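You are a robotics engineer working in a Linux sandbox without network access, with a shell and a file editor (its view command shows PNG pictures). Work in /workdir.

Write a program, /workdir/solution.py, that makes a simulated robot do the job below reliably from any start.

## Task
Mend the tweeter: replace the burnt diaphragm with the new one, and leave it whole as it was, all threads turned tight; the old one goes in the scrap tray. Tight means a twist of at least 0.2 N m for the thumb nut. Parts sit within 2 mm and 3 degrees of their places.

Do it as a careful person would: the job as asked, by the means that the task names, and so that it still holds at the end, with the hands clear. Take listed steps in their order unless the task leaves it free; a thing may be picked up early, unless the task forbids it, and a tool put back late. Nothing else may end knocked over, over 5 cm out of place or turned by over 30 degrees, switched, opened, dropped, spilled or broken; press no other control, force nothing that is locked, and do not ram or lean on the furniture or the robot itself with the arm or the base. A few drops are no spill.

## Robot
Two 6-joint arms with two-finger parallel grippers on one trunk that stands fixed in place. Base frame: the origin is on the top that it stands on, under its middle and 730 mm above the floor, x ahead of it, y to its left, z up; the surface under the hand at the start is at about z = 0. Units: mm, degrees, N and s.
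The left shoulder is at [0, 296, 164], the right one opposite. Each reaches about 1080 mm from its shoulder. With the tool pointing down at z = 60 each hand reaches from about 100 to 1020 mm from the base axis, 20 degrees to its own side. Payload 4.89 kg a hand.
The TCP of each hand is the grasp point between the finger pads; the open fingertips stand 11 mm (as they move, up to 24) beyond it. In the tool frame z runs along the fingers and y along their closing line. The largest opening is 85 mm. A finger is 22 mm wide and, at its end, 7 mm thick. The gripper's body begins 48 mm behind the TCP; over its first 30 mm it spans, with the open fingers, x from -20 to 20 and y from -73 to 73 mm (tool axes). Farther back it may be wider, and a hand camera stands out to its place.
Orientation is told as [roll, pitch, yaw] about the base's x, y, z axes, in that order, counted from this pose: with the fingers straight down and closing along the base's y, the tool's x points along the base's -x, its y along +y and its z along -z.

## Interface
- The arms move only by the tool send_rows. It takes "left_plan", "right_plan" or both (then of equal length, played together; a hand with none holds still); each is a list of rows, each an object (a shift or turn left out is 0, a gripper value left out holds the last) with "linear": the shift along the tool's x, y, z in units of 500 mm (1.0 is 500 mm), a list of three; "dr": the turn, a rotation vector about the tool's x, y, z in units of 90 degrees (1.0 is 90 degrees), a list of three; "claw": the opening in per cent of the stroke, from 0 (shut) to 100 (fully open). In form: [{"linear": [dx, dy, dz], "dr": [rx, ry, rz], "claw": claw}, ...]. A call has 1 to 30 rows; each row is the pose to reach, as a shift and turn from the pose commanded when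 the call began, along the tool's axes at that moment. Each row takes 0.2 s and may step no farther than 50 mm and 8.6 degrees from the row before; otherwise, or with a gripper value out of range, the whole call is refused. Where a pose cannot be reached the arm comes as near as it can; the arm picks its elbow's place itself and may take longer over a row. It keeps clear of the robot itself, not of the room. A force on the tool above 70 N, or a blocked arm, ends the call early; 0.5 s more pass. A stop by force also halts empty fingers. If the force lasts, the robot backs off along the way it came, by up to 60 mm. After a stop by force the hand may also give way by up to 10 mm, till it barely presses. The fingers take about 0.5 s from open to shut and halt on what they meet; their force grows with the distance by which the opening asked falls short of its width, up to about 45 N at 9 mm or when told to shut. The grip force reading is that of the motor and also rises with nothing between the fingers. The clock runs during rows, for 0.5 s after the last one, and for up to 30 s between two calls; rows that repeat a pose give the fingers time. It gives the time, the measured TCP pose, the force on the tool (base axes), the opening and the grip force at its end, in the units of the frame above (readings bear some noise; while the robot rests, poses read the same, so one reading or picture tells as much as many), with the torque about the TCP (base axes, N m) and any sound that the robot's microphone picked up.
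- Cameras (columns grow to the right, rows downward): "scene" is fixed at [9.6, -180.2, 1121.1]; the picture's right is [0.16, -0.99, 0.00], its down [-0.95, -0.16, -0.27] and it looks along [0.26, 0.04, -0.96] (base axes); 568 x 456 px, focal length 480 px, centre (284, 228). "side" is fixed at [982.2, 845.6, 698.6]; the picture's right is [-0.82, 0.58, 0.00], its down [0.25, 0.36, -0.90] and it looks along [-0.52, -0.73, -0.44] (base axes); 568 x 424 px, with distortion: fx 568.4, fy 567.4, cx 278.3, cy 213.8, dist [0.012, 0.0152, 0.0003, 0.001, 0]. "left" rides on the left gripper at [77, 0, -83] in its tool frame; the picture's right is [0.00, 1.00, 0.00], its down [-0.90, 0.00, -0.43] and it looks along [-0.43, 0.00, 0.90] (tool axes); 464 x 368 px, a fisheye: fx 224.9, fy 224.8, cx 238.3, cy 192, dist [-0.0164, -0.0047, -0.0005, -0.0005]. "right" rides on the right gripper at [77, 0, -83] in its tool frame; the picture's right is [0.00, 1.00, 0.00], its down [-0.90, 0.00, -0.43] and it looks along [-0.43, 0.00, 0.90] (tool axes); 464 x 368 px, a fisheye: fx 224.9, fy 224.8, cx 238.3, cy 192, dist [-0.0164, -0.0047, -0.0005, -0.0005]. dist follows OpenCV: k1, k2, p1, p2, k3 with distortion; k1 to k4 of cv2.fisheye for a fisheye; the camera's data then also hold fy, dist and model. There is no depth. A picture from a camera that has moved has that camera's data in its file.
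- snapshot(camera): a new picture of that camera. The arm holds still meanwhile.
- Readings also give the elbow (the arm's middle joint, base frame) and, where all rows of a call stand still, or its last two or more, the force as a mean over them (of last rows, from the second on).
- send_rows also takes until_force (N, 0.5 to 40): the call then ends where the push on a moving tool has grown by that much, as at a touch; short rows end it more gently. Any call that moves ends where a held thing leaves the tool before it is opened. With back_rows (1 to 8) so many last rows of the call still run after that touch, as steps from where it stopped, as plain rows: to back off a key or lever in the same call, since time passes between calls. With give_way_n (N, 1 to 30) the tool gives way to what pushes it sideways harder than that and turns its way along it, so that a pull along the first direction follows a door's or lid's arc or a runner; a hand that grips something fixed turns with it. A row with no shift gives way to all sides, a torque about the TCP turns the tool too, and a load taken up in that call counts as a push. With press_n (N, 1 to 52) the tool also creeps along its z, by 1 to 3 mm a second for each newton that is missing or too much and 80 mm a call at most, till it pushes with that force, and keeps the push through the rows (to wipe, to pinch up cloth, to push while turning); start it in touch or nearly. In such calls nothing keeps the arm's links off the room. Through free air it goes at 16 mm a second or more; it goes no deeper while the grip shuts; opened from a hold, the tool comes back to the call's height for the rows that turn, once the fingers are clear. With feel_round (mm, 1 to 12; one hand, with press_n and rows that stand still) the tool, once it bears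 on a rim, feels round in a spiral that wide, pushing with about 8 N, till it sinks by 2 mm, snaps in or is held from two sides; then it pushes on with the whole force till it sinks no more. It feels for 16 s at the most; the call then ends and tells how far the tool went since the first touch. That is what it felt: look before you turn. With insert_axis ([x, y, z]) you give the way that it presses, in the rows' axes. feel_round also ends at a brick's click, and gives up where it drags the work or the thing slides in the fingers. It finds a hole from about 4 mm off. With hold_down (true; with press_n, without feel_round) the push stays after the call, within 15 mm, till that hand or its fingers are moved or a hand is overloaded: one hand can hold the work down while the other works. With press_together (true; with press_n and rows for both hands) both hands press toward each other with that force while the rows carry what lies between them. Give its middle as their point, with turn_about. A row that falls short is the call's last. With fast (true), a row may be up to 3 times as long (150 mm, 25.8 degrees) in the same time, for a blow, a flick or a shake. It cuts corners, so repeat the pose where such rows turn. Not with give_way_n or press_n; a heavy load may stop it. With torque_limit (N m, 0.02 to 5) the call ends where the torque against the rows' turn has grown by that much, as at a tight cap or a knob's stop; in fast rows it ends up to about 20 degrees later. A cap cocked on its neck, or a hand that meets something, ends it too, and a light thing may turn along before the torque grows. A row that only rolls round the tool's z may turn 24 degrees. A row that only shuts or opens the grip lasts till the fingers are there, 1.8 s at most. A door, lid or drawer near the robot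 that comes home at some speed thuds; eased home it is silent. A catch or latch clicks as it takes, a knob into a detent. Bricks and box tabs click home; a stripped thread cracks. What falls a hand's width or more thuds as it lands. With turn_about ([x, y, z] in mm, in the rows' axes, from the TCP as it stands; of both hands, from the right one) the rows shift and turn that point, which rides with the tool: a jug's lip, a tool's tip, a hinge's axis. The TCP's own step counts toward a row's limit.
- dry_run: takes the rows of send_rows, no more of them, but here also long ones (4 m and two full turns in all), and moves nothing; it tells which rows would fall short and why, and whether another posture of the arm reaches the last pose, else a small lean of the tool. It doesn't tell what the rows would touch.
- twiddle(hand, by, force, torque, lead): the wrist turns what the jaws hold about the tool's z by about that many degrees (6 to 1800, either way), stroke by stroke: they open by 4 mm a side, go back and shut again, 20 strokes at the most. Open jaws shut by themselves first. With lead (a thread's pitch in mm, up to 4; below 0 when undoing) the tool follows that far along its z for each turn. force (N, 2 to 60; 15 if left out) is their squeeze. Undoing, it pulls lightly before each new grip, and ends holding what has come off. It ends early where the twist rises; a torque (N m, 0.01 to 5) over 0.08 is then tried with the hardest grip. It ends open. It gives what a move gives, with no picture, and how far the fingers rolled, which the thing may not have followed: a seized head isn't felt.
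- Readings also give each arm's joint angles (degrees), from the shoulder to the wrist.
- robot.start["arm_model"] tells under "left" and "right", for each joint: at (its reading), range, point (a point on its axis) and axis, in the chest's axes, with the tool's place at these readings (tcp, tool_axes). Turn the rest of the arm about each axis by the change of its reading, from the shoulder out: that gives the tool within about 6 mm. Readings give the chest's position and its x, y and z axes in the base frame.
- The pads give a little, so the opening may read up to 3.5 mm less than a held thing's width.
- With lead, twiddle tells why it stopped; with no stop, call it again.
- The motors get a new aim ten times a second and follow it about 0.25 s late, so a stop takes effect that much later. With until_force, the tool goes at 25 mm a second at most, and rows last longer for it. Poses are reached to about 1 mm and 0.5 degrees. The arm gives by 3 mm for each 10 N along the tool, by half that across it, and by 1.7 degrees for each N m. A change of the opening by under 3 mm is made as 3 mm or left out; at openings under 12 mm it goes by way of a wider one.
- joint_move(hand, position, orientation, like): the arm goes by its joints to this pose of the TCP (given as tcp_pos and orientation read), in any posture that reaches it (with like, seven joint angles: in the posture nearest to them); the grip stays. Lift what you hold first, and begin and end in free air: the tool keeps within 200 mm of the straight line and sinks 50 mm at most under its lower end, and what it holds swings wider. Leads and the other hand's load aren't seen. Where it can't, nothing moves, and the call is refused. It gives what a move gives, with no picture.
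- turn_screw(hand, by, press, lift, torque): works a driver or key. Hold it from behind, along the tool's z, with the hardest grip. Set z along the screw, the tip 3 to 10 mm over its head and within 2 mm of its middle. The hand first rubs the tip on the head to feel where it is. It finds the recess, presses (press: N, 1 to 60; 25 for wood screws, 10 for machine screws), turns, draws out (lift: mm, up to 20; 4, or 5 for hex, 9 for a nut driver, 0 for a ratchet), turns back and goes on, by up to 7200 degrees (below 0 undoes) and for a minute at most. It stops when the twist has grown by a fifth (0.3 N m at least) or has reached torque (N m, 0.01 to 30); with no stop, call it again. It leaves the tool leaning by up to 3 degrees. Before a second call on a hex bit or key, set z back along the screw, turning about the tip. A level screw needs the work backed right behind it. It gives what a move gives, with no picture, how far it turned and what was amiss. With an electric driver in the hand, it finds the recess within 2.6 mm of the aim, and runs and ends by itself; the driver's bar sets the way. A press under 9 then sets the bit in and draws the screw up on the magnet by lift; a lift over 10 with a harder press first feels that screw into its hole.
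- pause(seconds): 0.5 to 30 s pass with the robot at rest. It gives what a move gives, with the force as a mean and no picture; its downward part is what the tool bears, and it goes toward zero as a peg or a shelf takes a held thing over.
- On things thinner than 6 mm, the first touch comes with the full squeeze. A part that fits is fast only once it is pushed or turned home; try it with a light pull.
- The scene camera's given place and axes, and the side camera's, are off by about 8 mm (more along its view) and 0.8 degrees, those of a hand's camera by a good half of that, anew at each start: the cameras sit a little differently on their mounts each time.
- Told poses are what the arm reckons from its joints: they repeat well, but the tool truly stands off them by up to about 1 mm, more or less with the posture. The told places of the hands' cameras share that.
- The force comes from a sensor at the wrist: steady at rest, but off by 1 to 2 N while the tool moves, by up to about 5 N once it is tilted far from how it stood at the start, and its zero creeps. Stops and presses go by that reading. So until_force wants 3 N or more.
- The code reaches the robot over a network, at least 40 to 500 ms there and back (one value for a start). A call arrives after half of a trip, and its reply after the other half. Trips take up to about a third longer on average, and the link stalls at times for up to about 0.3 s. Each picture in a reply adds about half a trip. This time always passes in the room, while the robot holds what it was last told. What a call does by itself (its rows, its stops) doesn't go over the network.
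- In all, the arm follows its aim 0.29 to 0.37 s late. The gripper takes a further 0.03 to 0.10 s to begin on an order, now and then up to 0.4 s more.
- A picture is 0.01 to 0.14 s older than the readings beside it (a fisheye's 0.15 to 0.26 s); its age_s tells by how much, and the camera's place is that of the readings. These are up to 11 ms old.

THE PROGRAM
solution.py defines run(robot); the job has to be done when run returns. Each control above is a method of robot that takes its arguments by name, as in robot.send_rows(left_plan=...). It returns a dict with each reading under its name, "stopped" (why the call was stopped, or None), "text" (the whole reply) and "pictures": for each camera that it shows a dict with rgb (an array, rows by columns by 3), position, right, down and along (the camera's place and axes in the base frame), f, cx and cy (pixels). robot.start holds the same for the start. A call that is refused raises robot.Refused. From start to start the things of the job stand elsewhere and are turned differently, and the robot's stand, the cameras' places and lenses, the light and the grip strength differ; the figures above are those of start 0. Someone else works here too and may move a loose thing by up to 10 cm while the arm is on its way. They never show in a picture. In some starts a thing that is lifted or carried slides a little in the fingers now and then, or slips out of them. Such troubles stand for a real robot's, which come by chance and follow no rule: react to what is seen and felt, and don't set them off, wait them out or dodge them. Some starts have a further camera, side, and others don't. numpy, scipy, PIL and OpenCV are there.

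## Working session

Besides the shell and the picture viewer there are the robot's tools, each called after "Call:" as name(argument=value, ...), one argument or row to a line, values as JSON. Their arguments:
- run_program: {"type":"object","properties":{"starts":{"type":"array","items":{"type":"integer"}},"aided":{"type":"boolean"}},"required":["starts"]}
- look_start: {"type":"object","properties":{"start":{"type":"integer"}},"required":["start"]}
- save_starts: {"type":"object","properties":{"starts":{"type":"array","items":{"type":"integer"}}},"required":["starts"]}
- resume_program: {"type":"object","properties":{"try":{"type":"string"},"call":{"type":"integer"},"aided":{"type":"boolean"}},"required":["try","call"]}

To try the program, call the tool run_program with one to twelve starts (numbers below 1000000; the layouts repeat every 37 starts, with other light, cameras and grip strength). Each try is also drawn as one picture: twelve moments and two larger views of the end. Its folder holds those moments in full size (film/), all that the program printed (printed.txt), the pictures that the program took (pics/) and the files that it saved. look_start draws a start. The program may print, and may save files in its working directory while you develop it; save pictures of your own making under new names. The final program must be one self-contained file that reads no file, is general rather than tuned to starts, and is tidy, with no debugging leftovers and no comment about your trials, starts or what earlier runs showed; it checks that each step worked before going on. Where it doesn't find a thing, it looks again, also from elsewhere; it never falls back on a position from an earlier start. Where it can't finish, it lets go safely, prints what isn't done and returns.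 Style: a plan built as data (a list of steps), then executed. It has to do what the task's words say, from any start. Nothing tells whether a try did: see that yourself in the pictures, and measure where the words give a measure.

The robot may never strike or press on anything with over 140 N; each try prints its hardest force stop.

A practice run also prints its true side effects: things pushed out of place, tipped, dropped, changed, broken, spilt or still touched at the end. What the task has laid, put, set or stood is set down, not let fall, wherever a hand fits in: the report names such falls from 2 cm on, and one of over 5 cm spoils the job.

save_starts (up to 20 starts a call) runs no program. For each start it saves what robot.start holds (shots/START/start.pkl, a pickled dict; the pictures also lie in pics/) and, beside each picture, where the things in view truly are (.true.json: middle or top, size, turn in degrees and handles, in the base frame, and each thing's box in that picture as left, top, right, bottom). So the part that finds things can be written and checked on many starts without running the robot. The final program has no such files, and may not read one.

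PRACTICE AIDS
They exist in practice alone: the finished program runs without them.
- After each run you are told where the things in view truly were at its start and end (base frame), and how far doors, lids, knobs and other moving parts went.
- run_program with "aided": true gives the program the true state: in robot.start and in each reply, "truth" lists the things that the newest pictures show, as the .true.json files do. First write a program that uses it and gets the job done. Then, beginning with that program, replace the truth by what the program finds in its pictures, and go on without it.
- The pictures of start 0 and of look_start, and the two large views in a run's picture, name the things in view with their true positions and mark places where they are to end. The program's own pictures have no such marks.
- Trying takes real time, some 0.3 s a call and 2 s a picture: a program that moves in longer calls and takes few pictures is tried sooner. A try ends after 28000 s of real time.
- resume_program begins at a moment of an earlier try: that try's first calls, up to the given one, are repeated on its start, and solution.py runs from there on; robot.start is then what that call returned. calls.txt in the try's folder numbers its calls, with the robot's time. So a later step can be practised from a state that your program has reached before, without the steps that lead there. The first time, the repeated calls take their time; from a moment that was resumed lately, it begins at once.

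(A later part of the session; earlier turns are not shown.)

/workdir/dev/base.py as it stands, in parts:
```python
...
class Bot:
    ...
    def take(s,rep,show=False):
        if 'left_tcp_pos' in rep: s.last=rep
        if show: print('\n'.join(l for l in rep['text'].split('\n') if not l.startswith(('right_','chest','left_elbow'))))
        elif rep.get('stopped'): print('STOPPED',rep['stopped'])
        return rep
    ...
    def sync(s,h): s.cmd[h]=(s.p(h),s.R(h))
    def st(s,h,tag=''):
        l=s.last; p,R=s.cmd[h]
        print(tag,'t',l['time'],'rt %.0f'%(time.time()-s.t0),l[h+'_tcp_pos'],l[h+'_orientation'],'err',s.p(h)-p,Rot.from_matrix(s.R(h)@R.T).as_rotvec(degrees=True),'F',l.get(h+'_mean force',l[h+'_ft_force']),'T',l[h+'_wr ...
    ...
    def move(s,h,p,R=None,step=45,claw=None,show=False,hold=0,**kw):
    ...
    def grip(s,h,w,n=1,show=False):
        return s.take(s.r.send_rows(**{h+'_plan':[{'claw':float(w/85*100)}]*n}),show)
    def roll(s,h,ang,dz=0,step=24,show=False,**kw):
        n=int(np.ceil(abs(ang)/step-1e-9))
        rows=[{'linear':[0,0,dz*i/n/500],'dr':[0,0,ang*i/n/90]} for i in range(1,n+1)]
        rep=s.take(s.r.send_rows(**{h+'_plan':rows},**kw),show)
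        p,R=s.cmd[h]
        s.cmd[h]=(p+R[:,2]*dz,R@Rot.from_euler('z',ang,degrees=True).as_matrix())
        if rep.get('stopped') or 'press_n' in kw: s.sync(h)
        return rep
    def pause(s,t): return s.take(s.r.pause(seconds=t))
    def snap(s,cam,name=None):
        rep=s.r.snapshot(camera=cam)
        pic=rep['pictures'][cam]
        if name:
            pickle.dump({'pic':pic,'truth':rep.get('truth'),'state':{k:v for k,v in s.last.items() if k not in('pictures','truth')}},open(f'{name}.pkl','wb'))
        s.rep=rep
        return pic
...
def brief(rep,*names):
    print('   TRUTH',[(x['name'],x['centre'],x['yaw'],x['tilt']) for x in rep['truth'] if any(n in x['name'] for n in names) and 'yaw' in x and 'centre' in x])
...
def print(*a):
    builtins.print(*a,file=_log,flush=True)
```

View /workdir/v/a.png

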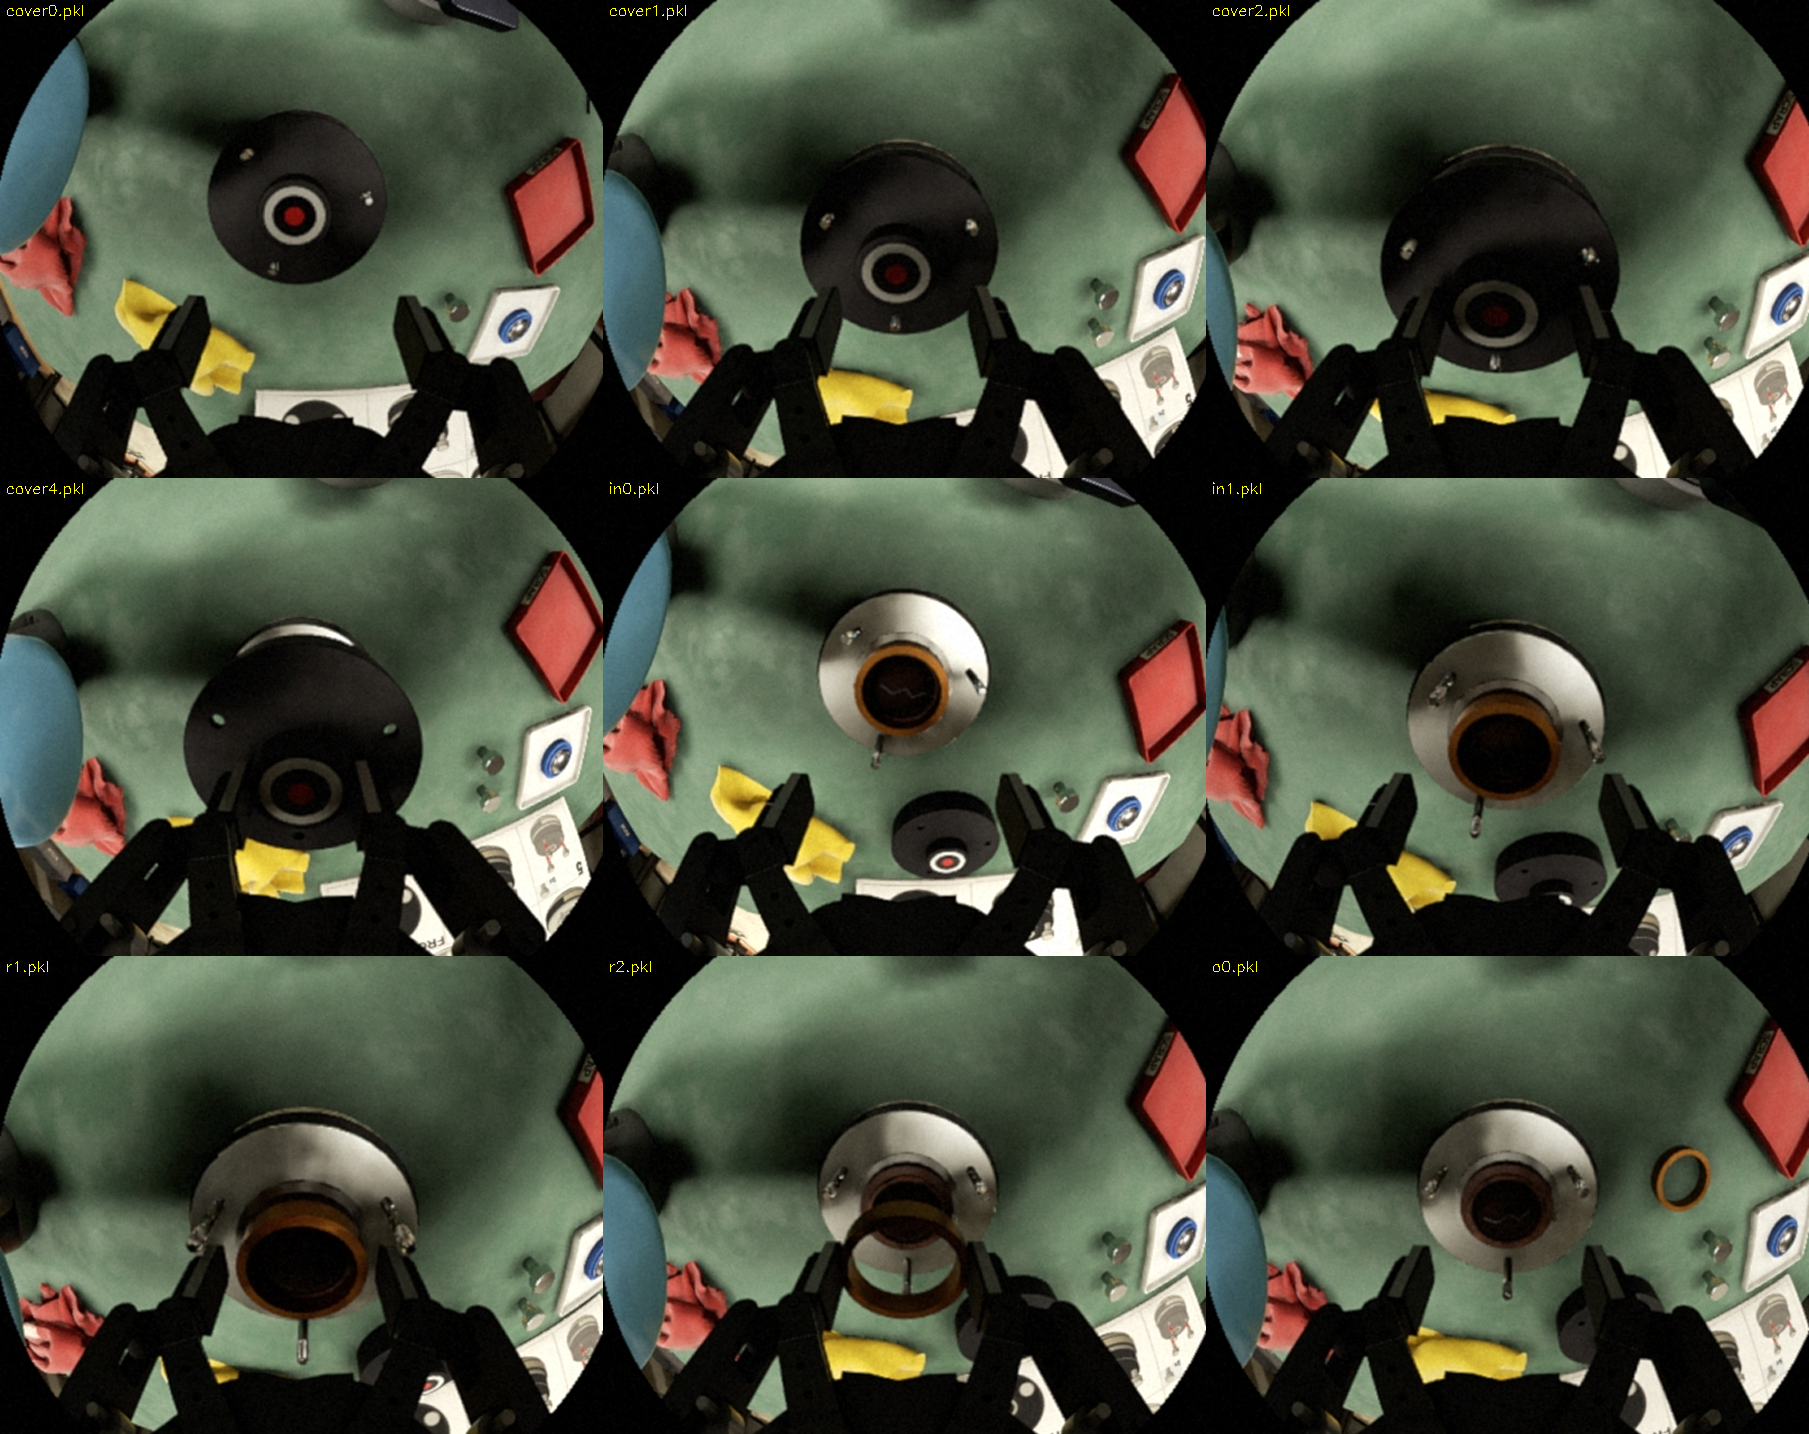

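View /workdir/v/b.png

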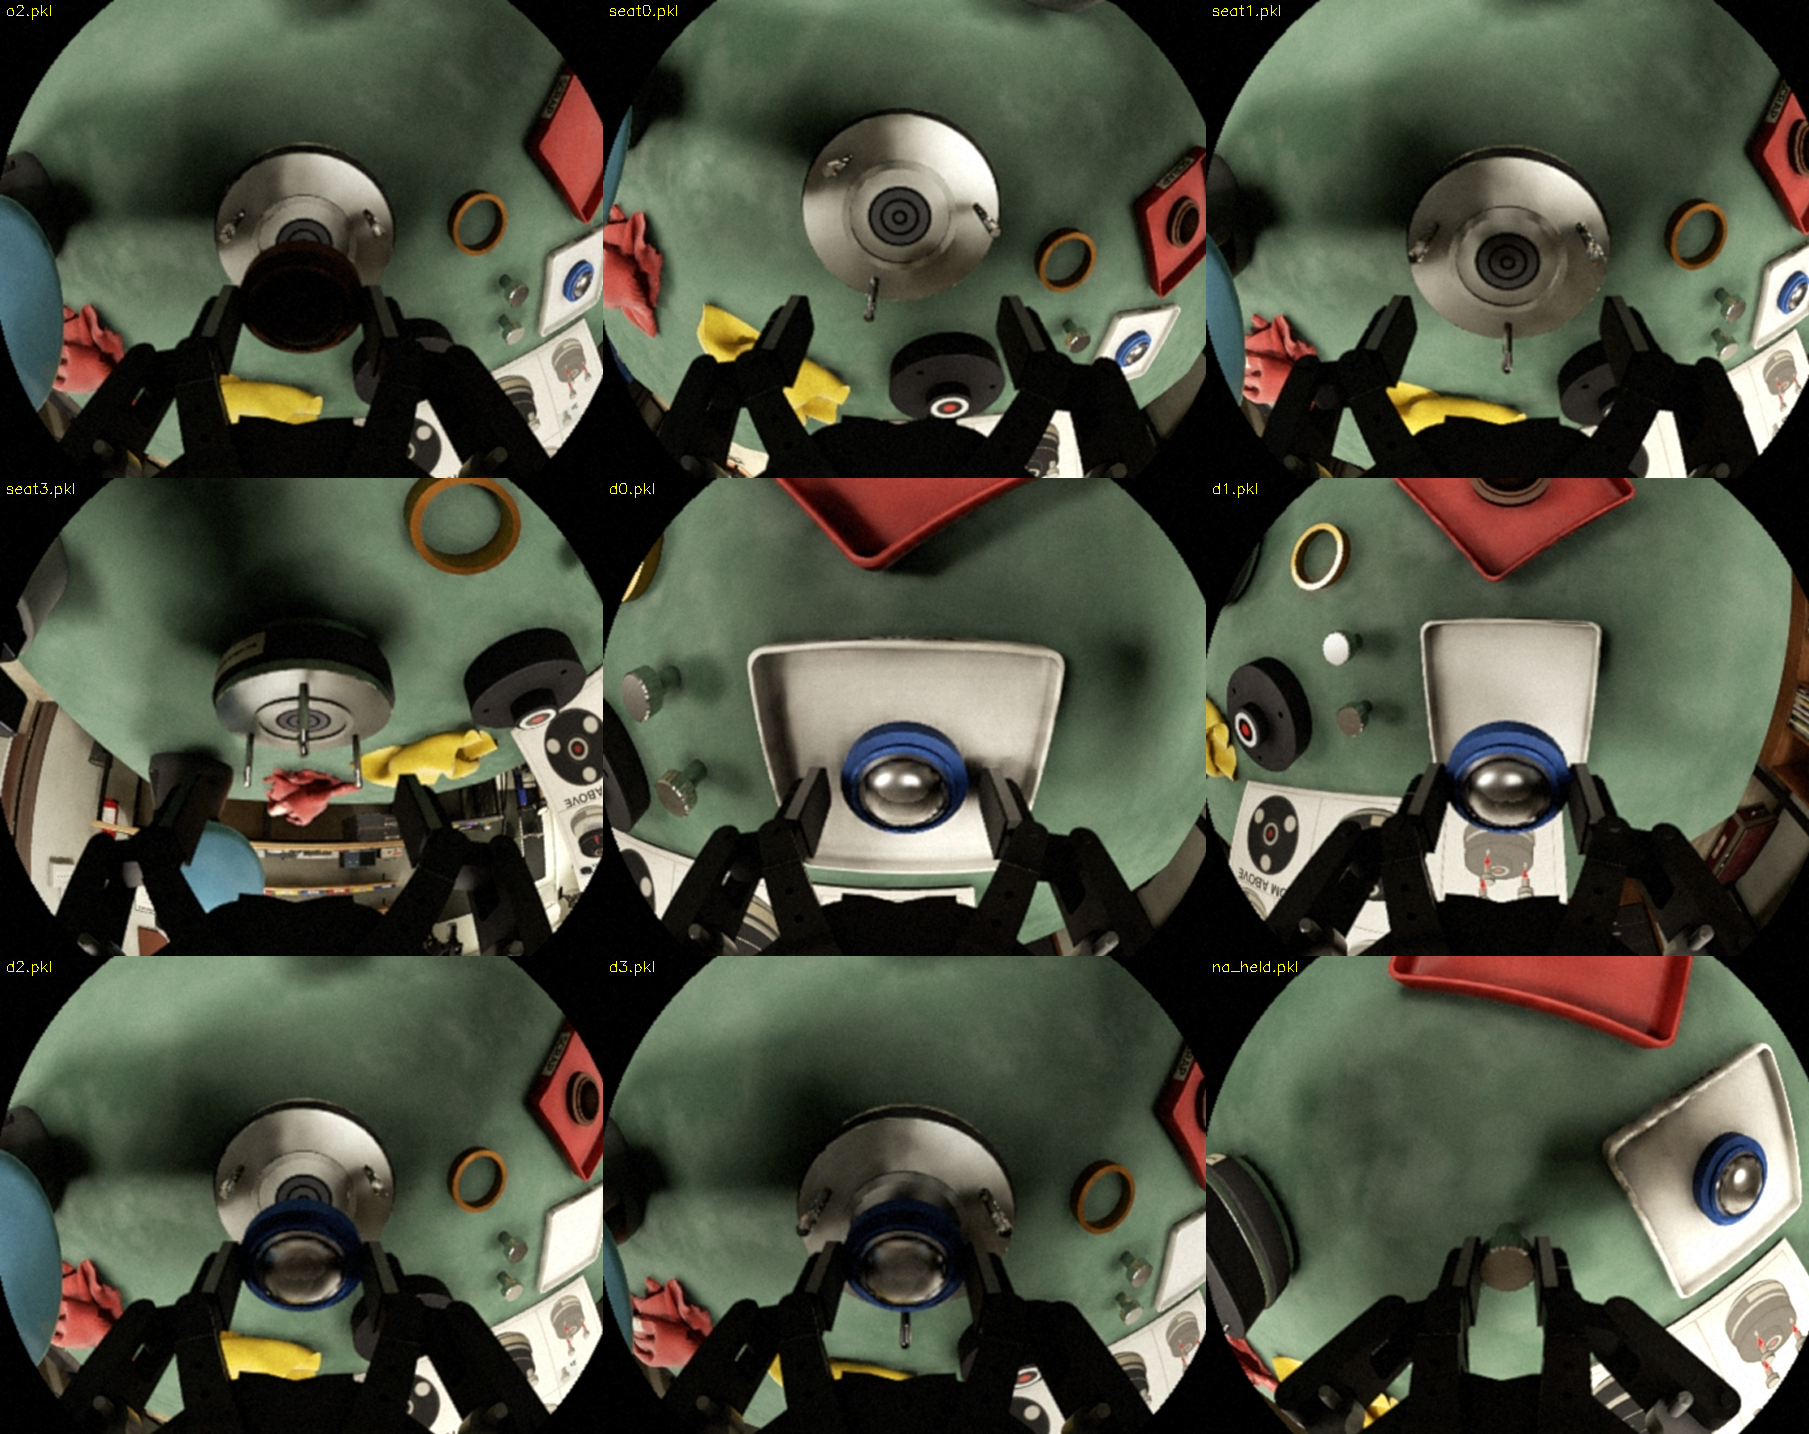

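```bash
cd /workdir; cat runs/007_start0/calls.txt | cut -c1-200 | tail -12; cat runs/007_start0/printed.txt | tail -20 | cut -c1-400; cat runs/011_start0/log.txt | cut -c1-330 | tail -60
```

```text
30 63.9 s send_rows
31 64.0 s snapshot
32 65.0 s send_rows
33 66.6 s send_rows
34 70.2 s send_rows
35 71.3 s send_rows
36 74.9 s send_rows
37 76.2 s send_rows
38 76.3 s snapshot
39 76.5 s snapshot
40 77.7 s send_rows
41 77.8 s snapshot
   felt t 658.1 rt 608 [248.3, -127.8, 128.9] [0.0, 0.0, 100.0] err [0. 0. 0.] [0. 0. 0.] F [0.64, -0.02, 5.53] T [-0.01, 0.11, 0.04] w 25.7 gf 44.6 J6 157.6 stopped in row 2 (left hand): it sank and bears again, or is held from two sides; the commanded pose is now the measured one 
       {'stopped': 'stopped in row 2 (left hand): it sank and bears again, or is held from two sides; the commanded pose is now the measured one', "left joints allow a turn about the tool's z of": [330.0, -10.0], 'the left tool went since the first touch': [-2.4, 1.9, -3.7], 'stopped in row 2 (left hand)': 'it sank and bears aga
STOPPED stopped in row 7 (left hand): the force on the tool changed by as much as was asked; the commanded pose now lies on the row's line, as far along as the tool got
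nut touch [2. 0.] t 662.2 rt 616 [252.0, -129.6, 132.6] [0.0, 0.0, 100.0] err [0. 0. 0.] [0. 0. 0.] F [0.0, -0.1, 0.7] T [-0.02, 0.0, 0.02] w 25.7 gf 44.7 J6 157.4 stopped in row 7 (left hand): the force on the tool changed by as much as was asked; the commanded pose now lies on the row's line, as far along as the tool got 
STOPPED stopped in row 2 (left hand): it sank and bears again, or is held from two sides; the commanded pose is now the measured one
   felt t 670.5 rt 641 [249.8, -126.5, 128.9] [0.3, -0.1, 99.9] err [0. 0. 0.] [0. 0. 0.] F [-0.32, -0.49, 5.69] T [-0.05, 0.03, -0.01] w 25.7 gf 44.7 J6 157.3 stopped in row 2 (left hand): it sank and bears again, or is held from two sides; the commanded pose is now the measured one 
       {'stopped': 'stopped in row 2 (left hand): it sank and bears again, or is held from two sides; the commanded pose is now the measured one', "left joints allow a turn about the tool's z of": [330.0, -10.0], 'the left tool went since the first touch': [-2.2, 3.1, -3.6], 'stopped in row 2 (left hand)': 'it sank and bears aga
STOPPED stopped in row 7 (left hand): the force on the tool changed by as much as was asked; the commanded pose now lies on the row's line, as far along as the tool got
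nut touch [-2.  1.] t 674.6 rt 650 [248.2, -128.9, 132.8] [0.3, -0.1, 100.0] err [0. 0. 0.] [0. 0. 0.] F [0.2, -0.3, 0.7] T [0.02, 0.01, 0.01] w 25.7 gf 44.9 J6 157.6 stopped in row 7 (left hand): the force on the tool changed by as much as was asked; the commanded pose now lies on the row's line, as far along as the tool got 
STOPPED stopped in row 2 (left hand): it sank and bears again, or is held from two sides; the commanded pose is now the measured one
   felt t 681.8 rt 673 [249.9, -126.6, 129.0] [0.3, -0.4, 100.0] err [0. 0. 0.] [0. 0. 0.] F [-1.07, 0.4, 5.7] T [-0.05, 0.02, 0.01] w 25.7 gf 44.9 J6 157.3 stopped in row 2 (left hand): it sank and bears again, or is held from two sides; the commanded pose is now the measured one 
       {'stopped': 'stopped in row 2 (left hand): it sank and bears again, or is held from two sides; the commanded pose is now the measured one', "left joints allow a turn about the tool's z of": [330.0, -10.0], 'the left tool went since the first touch': [1.7, 2.5, -3.7], 'stopped in row 2 (left hand)': 'it sank and bears agai
STOPPED stopped in row 7 (left hand): the force on the tool changed by as much as was asked; the commanded pose now lies on the row's line, as far along as the tool got
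nut touch [ 0. -2.] t 685.9 rt 682 [250.5, -131.6, 133.0] [-0.1, 0.1, 100.0] err [0. 0. 0.] [0. 0. 0.] F [-0.2, -0.3, 0.6] T [-0.03, -0.04, 0.02] w 25.7 gf 45.0 J6 157.7 stopped in row 7 (left hand): the force on the tool changed by as much as was asked; the commanded pose now lies on the row's line, as far along as the tool got
STOPPED stopped in row 2 (left hand): it sank and bears again, or is held from two sides; the commanded pose is now the measured one
   felt t 692.1 rt 702 [249.5, -135.1, 123.3] [0.1, 0.2, 100.0] err [0. 0. 0.] [0. 0. 0.] F [-0.05, -0.27, 4.88] T [-0.02, 0.06, 0.04] w 25.7 gf 44.5 J6 157.8 stopped in row 2 (left hand): it sank and bears again, or is held from two sides; the commanded pose is now the measured one 
       {'stopped': 'stopped in row 2 (left hand): it sank and bears again, or is held from two sides; the commanded pose is now the measured one', "left joints allow a turn about the tool's z of": [330.0, -10.0], 'the left tool went since the first touch': [-1.1, -3.5, -9.5], 'stopped in row 2 (left hand)': 'it sank and bears ag
   TRUTH [('tweeter magnet', [206.0, -110.0, 45.0], -110.0, 0), ('thumb nut', [249.0, -135.0, 97.0], -26.0, 0), ('thumb nut', [399.0, 60.0, 17.0], -169.0, 0), ('thumb nut', [484.0, -302.0, 17.0], 80.0, 0)]
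rest t 693.6 rt 709 [249.5, -135.3, 123.3] [0.2, 0.3, 100.0] err [ 0.  -0.2  0. ] [-0.12  0.08 -0.  ] F [0.13, 0.4, 1.16] T [-0.02, 0.05, 0.04] w 25.7 gf 44.5 J6 157.8  
screw 0 t 697.0 rt 724 [249.5, -135.4, 123.2] [0.4, 0.2, 150.1] err [ 0.   -0.3   0.76] [-0.23 -0.04  0.1 ] F [-0.2, -1.0, 3.2] T [-0.08, 0.01, 0.03] w 25.7 gf 44.5 J6 -152.1  
   TRUTH [('tweeter magnet', [206.0, -110.0, 45.0], -110.0, 0), ('thumb nut', [249.0, -135.0, 96.0], 24.0, 0), ('thumb nut', [399.0, 60.0, 17.0], -169.0, 0), ('thumb nut', [484.0, -302.0, 17.0], 80.0, 0)]
regrip t 702.9 rt 734 [249.5, -135.4, 122.1] [0.1, 0.1, 100.0] err [ 0.   -0.3  -0.34] [ 0.1   0.02 -0.  ] F [0.38, -0.21, 0.91] T [0.02, 0.06, 0.01] w 25.7 gf 44.2 J6 157.9  
screw 1 t 706.3 rt 749 [249.7, -135.5, 122.1] [0.2, 0.0, 149.9] err [ 0.2  -0.39  0.52] [ 0.04  0.04 -0.1 ] F [0.1, 0.4, 1.0] T [-0.04, 0.02, 0.02] w 25.7 gf 44.9 J6 -152.2  
   TRUTH [('tweeter magnet', [206.0, -110.0, 45.0], -110.0, 0), ('thumb nut', [249.0, -136.0, 97.0], 74.0, 0), ('thumb nut', [399.0, 60.0, 17.0], -169.0, 0), ('thumb nut', [484.0, -302.0, 17.0], 80.0, 0)]
regrip t 712.3 rt 760 [249.4, -135.6, 121.4] [0.0, 0.3, 100.1] err [-0.1  -0.49 -0.18] [-0.08 -0.12  0.1 ] F [0.1, -0.3, 0.9] T [-0.02, -0.01, 0.0] w 25.7 gf 44.7 J6 158.0  
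screw 2 t 715.8 rt 775 [249.0, -135.0, 121.2] [0.4, 0.0, 149.7] err [-0.5   0.11  0.48] [-0.13  0.14 -0.3 ] F [-0.7, 0.5, 3.0] T [-0.01, 0.02, 0.0] w 25.7 gf 45.2 J6 -152.4  
   TRUTH [('tweeter magnet', [206.0, -110.0, 45.0], -110.0, 0), ('thumb nut', [248.0, -135.0, 96.0], 123.0, 0), ('thumb nut', [399.0, 60.0, 17.0], -169.0, 0), ('thumb nut', [484.0, -302.0, 17.0], 80.0, 0)]
regrip t 721.8 rt 786 [249.7, -135.3, 121.0] [0.3, 0.5, 99.9] err [ 0.2  -0.19  0.28] [-0.33  0.15 -0.1 ] F [0.05, -0.12, 0.59] T [-0.01, 0.0, 0.01] w 26.1 gf 45.0 J6 157.7  
screw 3 t 725.1 rt 800 [249.0, -135.0, 120.8] [0.3, 0.0, 149.7] err [-0.5   0.11  0.94] [-0.05  0.09 -0.3 ] F [-1.3, 0.5, 4.0] T [0.05, 0.0, 0.02] w 26.1 gf 45.0 J6 -152.5  
   TRUTH [('tweeter magnet', [206.0, -110.0, 45.0], -110.0, 0), ('thumb nut', [248.0, -135.0, 96.0], 173.0, 1), ('thumb nut', [399.0, 60.0, 17.0], -169.0, 0), ('thumb nut', [484.0, -302.0, 17.0], 80.0, 0)]
regrip t 730.9 rt 809 [250.0, -135.4, 119.7] [0.2, 0.4, 100.0] err [ 0.5  -0.29 -0.16] [-0.21  0.06 -0.  ] F [0.09, -0.16, 0.88] T [-0.02, 0.03, 0.01] w 26.1 gf 45.0 J6 157.8  
screw 4 t 734.3 rt 822 [249.7, -135.4, 119.4] [0.3, 0.0, 149.8] err [ 0.2  -0.28  0.41] [-0.05  0.09 -0.2 ] F [-1.8, 0.6, 3.7] T [-0.07, -0.02, 0.02] w 25.7 gf 44.7 J6 -152.3  
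   TRUTH [('tweeter magnet', [206.0, -110.0, 45.0], -110.0, 0), ('thumb nut', [249.0, -135.0, 97.0], -137.0, 2), ('thumb nut', [399.0, 60.0, 17.0], -169.0, 0), ('thumb nut', [484.0, -302.0, 17.0], 80.0, 0)]
regrip t 740.1 rt 832 [249.6, -135.2, 118.7] [-0.1, 0.3, 100.1] err [ 0.1  -0.08 -0.29] [-0.06 -0.21  0.1 ] F [-0.18, -0.14, 0.87] T [0.0, -0.03, 0.01] w 25.1 gf 45.3 J6 158.0  
screw 5 t 743.6 rt 846 [249.6, -135.0, 118.6] [0.4, 0.0, 149.7] err [0.11 0.12 0.47] [-0.13  0.14 -0.3 ] F [-0.6, 1.7, 4.8] T [0.04, 0.05, 0.03] w 25.1 gf 44.6 J6 -152.5  
   TRUTH [('tweeter magnet', [206.0, -110.0, 45.0], -110.0, 0), ('thumb nut', [249.0, -135.0, 96.0], -87.0, 1), ('thumb nut', [399.0, 60.0, 17.0], -169.0, 0), ('thumb nut', [484.0, -302.0, 17.0], 80.0, 0)]
regrip t 749.4 rt 856 [249.5, -135.3, 117.7] [0.0, 0.3, 99.9] err [ 0.01 -0.18 -0.43] [-0.08 -0.12 -0.1 ] F [0.16, -0.02, 0.56] T [-0.03, -0.04, 0.01] w 25.7 gf 45.2 J6 157.8  
screw 6 t 752.8 rt 868 [249.2, -135.5, 117.6] [0.3, 0.0, 150.0] err [-0.29 -0.38  0.33] [-0.05  0.09  0.  ] F [-0.7, 0.5, 2.9] T [-0.04, -0.01, 0.03] w 25.7 gf 45.5 J6 -152.1  
   TRUTH [('tweeter magnet', [206.0, -110.0, 45.0], -110.0, 0), ('thumb nut', [249.0, -136.0, 96.0], -37.0, 1), ('thumb nut', [399.0, 60.0, 17.0], -169.0, 0), ('thumb nut', [484.0, -302.0, 17.0], 80.0, 0)]
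regrip t 758.6 rt 879 [250.0, -135.4, 117.2] [0.1, 0.3, 100.0] err [ 0.51 -0.28 -0.07] [-0.1  -0.02 -0.  ] F [0.45, -0.08, 0.47] T [0.02, 0.03, -0.01] w 25.7 gf 44.3 J6 157.8  
screw 7 t 761.9 rt 894 [249.2, -135.1, 117.0] [0.1, -0.1, 149.9] err [-0.29  0.03  0.59] [ 0.18  0.07 -0.1 ] F [-1.4, 0.0, 3.5] T [0.1, -0.06, 0.04] w 25.7 gf 45.1 J6 -152.2  
   TRUTH [('tweeter magnet', [206.0, -110.0, 45.0], -110.0, 0), ('thumb nut', [249.0, -135.0, 96.0], 12.0, 1), ('thumb nut', [399.0, 60.0, 17.0], -169.0, 0), ('thumb nut', [484.0, -302.0, 17.0], 80.0, 0)]
regrip t 767.7 rt 904 [249.5, -134.9, 115.8] [0.1, 0.4, 100.1] err [ 0.01  0.23 -0.61] [-0.2  -0.03  0.1 ] F [0.28, -0.1, 0.66] T [-0.03, -0.02, 0.02] w 25.7 gf 44.8 J6 158.0  
screw 8 t 771.1 rt 916 [249.5, -135.3, 115.7] [0.3, -0.2, 150.0] err [ 0.01 -0.17  0.15] [0.05 0.26 0.  ] F [-1.4, 0.7, 2.8] T [-0.01, 0.01, 0.03] w 25.7 gf 44.8 J6 -152.2  
   TRUTH [('tweeter magnet', [206.0, -110.0, 45.0], -110.0, 0), ('thumb nut', [249.0, -136.0, 96.0], 62.0, 1), ('thumb nut', [399.0, 60.0, 17.0], -169.0, 0), ('thumb nut', [484.0, -302.0, 17.0], 80.0, 0)]
regrip t 777.0 rt 926 [249.3, -135.3, 115.3] [0.1, 0.4, 100.1] err [-0.19 -0.17 -0.25] [-0.2  -0.03  0.1 ] F [0.09, -0.02, 0.76] T [-0.04, 0.0, 0.03] w 25.7 gf 44.8 J6 158.0  
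regrip t 780.5 rt 933 [249.4, -135.3, 115.4] [0.1, 0.4, 62.0] err [-0.09 -0.17 -0.15] [-0.09  0.21 -0.  ] F [0.34, 0.28, 0.54] T [-0.06, -0.02, 0.03] w 25.7 gf 44.2 J6 119.8  
tight 0 t 782.7 rt 939 [249.4, -135.3, 115.4] [0.0, 0.4, 58.2] err [-0.09 -0.17 -0.15] [-0.13  0.15  0.2 ] F [-0.09, -0.37, 0.57] T [-0.01, 0.01, 0.01] w 25.7 gf 45.3 J6 116.0  
tight 1 t 785.0 rt 947 [249.3, -135.3, 115.4] [0.0, 0.4, 54.2] err [-0.19 -0.17 -0.15] [-0.11  0.17  0.2 ] F [-0.01, -0.08, 0.49] T [-0.04, 0.01, 0.02] w 25.7 gf 45.0 J6 112.0  
tight 2 t 787.2 rt 954 [249.3, -135.4, 115.4] [0.0, 0.4, 49.9] err [-0.19 -0.27 -0.15] [-0.09  0.19 -0.1 ] F [0.1, 0.07, 0.23] T [-0.04, 0.01, 0.02] w 25.7 gf 44.6 J6 107.6  
tight 3 t 789.5 rt 961 [249.3, -135.4, 115.4] [0.0, 0.4, 45.9] err [-0.19 -0.27 -0.15] [-0.07  0.21 -0.1 ] F [-0.09, -0.18, 0.44] T [-0.02, -0.01, 0.02] w 25.7 gf 44.9 J6 103.7  
tight 4 t 791.8 rt 968 [249.3, -135.4, 115.4] [0.0, 0.4, 42.0] err [-0.19 -0.27 -0.15] [-0.05  0.23 -0.  ] F [0.09, -0.12, 0.62] T [-0.01, 0.06, 0.03] w 25.7 gf 45.0 J6 99.8  
tight 5 t 794.0 rt 974 [249.3, -135.5, 115.4] [0.0, 0.4, 38.1] err [-0.19 -0.37 -0.15] [-0.03  0.25  0.1 ] F [0.22, -0.34, 0.34] T [-0.01, 0.0, 0.01] w 25.7 gf 44.6 J6 95.9  
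tight 6 t 796.3 rt 980 [249.3, -135.6, 115.4] [0.0, 0.4, 34.1] err [-0.19 -0.47 -0.15] [-0.01  0.27  0.1 ] F [-0.08, -0.14, 0.41] T [-0.05, 0.0, 0.0] w 25.7 gf 44.9 J6 91.9  
tight 7 t 798.5 rt 986 [249.3, -135.6, 115.4] [-0.1, 0.4, 29.9] err [-0.19 -0.47 -0.15] [-0.07  0.23 -0.1 ] F [0.28, -0.29, 0.31] T [0.02, 0.09, 0.02] w 25.7 gf 44.6 J6 87.8  
tight 8 t 800.9 rt 992 [249.3, -135.7, 115.4] [-0.1, 0.4, 26.0] err [-0.19 -0.57 -0.15] [-0.05  0.25  0.  ] F [0.01, -0.49, 0.26] T [-0.02, 0.04, 0.02] w 25.7 gf 44.7 J6 83.9  
tight 9 t 803.1 rt 1000 [249.2, -135.7, 115.4] [-0.1, 0.4, 22.1] err [-0.29 -0.57 -0.15] [-0.03  0.27  0.1 ] F [-0.05, 0.09, 0.53] T [-0.09, 0.02, 0.04] w 25.7 gf 44.7 J6 79.9  
tight 10 t 805.4 rt 1005 [249.3, -135.7, 115.4] [-0.1, 0.4, 18.0] err [-0.19 -0.57 -0.15] [-0.    0.29 -0.  ] F [0.42, 0.02, 0.32] T [-0.06, 0.09, 0.01] w 25.7 gf 45.0 J6 75.9  
tight 11 t 807.6 rt 1012 [249.3, -135.7, 115.4] [-0.1, 0.3, 14.2] err [-0.19 -0.57 -0.15] [0.04 0.2  0.2 ] F [0.19, -0.07, 0.39] T [-0.01, 0.02, 0.01] w 25.7 gf 44.1 J6 72.1  
   TRUTH [('tweeter magnet', [206.0, -110.0, 45.0], -110.0, 0), ('thumb nut', [249.0, -136.0, 97.0], 15.0, 0), ('thumb nut', [399.0, 60.0, 17.0], -169.0, 0), ('thumb nut', [484.0, -302.0, 17.0], 80.0, 0)]
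```

```bash
cd /workdir; cat runs/007_start0/solution.py | sed -n '/^def run/,$p'; grep -n "" runs/007_start0/printed.txt | tail -5 | cut -c1-300
cat > dev/e10.py <<'E'
def run(robot):
    b=Bot(robot)
    h='left'
    b.st(h,'begin'); b.grip(h,0)
    p=b.p(h)
    b.roll(h,b.last['left_joint angles'][-1]-158); b.st(h,'turned')
    b.move(h,[p[0],p[1],137],step=3,hold=2); b.st(h,'above'); b.snap(h,'n0'); brief(b.rep,'nut','magnet')
    b.move(h,[p[0],p[1],124],step=1,until_force=3); b.st(h,'touch'); b.snap(h,'n1'); brief(b.rep,'nut','magnet')
    b.take(b.r.send_rows(left_plan=[{}]*2,press_n=6,feel_round=2)); b.sync(h); b.st(h,'felt')
    for k in range(10):
        b.roll(h,312,dz=312/360,torque_limit=0.15); b.st(h,f'screw {k}'); st=b.last.get('stopped')
        b.snap(h); brief(b.rep,'nut','magnet')
        if st: print(b.last['text']); break
        if k<3:
            b.move(h,b.cmd[h][0]+[0,0,2],hold=2); b.st(h,'pull'); b.move(h,b.cmd[h][0]-[0,0,2])
        b.grip(h,34); b.roll(h,-312); b.grip(h,0); b.st(h,'regrip')
    b.pause(0.5); b.st(h,'rest')
    b.grip(h,34); b.roll(h,b.last['left_joint angles'][-1]-120); b.grip(h,0); b.st(h,'regrip')
    for k in range(20):
        b.roll(h,2,step=2); b.st(h,f'tight {k}')
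        if abs(b.last['left_wrist_torque'][2])>0.7: break
        if k%3==0: b.snap(h); brief(b.rep,'nut','magnet')
    b.pause(0.5); b.st(h,'rest')
    b.snap(h); brief(b.rep,'nut','magnet')
    b.grip(h,40); b.move(h,b.cmd[h][0]+[0,0,50])
E
cat dev/base.py dev/e10.py > solution.py
```

```text
def run(robot):
    b=Bot(robot)
    h='left'
    nuts=[np.array(t['centre']) for t in things(robot.start,'thumb nut')]
    n=nuts[0]
    b.move(h,[400,0,330],down(0))
    b.move(h,[n[0],n[1],190],down(0),claw=40)
    undo(b,h,n,'a')
    b.snap(h,'off')
    b.move(h,b.cmd[h][0]+[0,0,20],step=10); b.st(h,'lift'); b.snap(h,'lifted'); brief(b.rep,'nut','magnet')
```

Call:
resume_program(
  try="007_start0",
  call=41,
  aided=true,
)

```text
start 0: the program ran to its end; ended at 187 s after 80 calls; force stops 0; side effects: none; picture: runs/012_start0/film.png
truly, at the start (base frame, mm): tweeter magnet middle [210.0, -111.0, 45.0], turned -108.0 degrees; diaphragm middle [395.0, 188.0, 15.0], turned -91.0 degrees; back cover middle [210.0, -111.0, 73.0], turned -108.0 degrees; thumb nut middle [253.0, -126.0, 96.0], turned -108.0 degrees; thumb nut middle [200.0, -66.0, 96.0], turned -108.0 degrees; thumb nut middle [175.0, -142.0, 96.0], turned -108.0 degrees; scrap top [216.0, 189.0, 4.0], turned -53.0 degrees; tweeter leaflet middle [594.0, 27.0, 133.0], turned -89.0 degrees; white spares tray middle [395.0, 188.0, 8.0], turned -91.0 degrees; duster middle [411.0, -269.0, 17.0], its own corners [[500.0, -216.0, 1.0], [453.0, -267.0, 1.0], [425.0, -354.0, 2.0], [423.0, -280.0, 47.0]], 30% lying open; red band t-shirt middle [268.0, -488.0, 27.0], its own corners (two of the hem, then the upper outer ends) [[188.0, -450.0, 2.0], [296.0, -590.0, 2.0], [317.0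, -529.0, 25.0], [260.0, -394.0, 1.0]], the middle of its top edge [347.0, -509.0, 2.0], 21% lying open
truly, at the end (base frame, mm): tweeter magnet middle [209.0, -111.0, 45.0], turned -109.0 degrees; diaphragm middle [395.0, 188.0, 15.0], turned -91.0 degrees; back cover middle [209.0, -111.0, 73.0], turned -109.0 degrees; thumb nut middle [253.0, -126.0, 96.0], turned -51.0 degrees; thumb nut middle [201.0, -66.0, 96.0], turned -109.0 degrees; thumb nut middle [175.0, -141.0, 96.0], turned -109.0 degrees; scrap top [216.0, 189.0, 4.0], turned -53.0 degrees; duster middle [411.0, -269.0, 17.0], its own corners [[500.0, -216.0, 1.0], [453.0, -267.0, 1.0], [425.0, -354.0, 2.0], [423.0, -280.0, 47.0]], 30% lying open; scrap tray middle [216.0, 189.0, 12.0], turned -53.0 degrees; tweeter leaflet middle [594.0, 27.0, 133.0], turned -89.0 degrees; white spares tray middle [395.0, 188.0, 8.0], turned -91.0 degrees; red band t-shirt middle [268.0, -488.0, 27.0], its own corners (two of the hem, then the upper outer ends) [[188.0, -450.0, 2.0], [296.0, -590.0, 2.0], [317.0, -529.0, 25.0], [260.0, -394.0, 1.0]], the middle of its top edge [347.0, -509.0, 2.0], 21% lying open; string wax stick middle [-35.0, 110.0, 28.0], turned 163.0 degrees
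```

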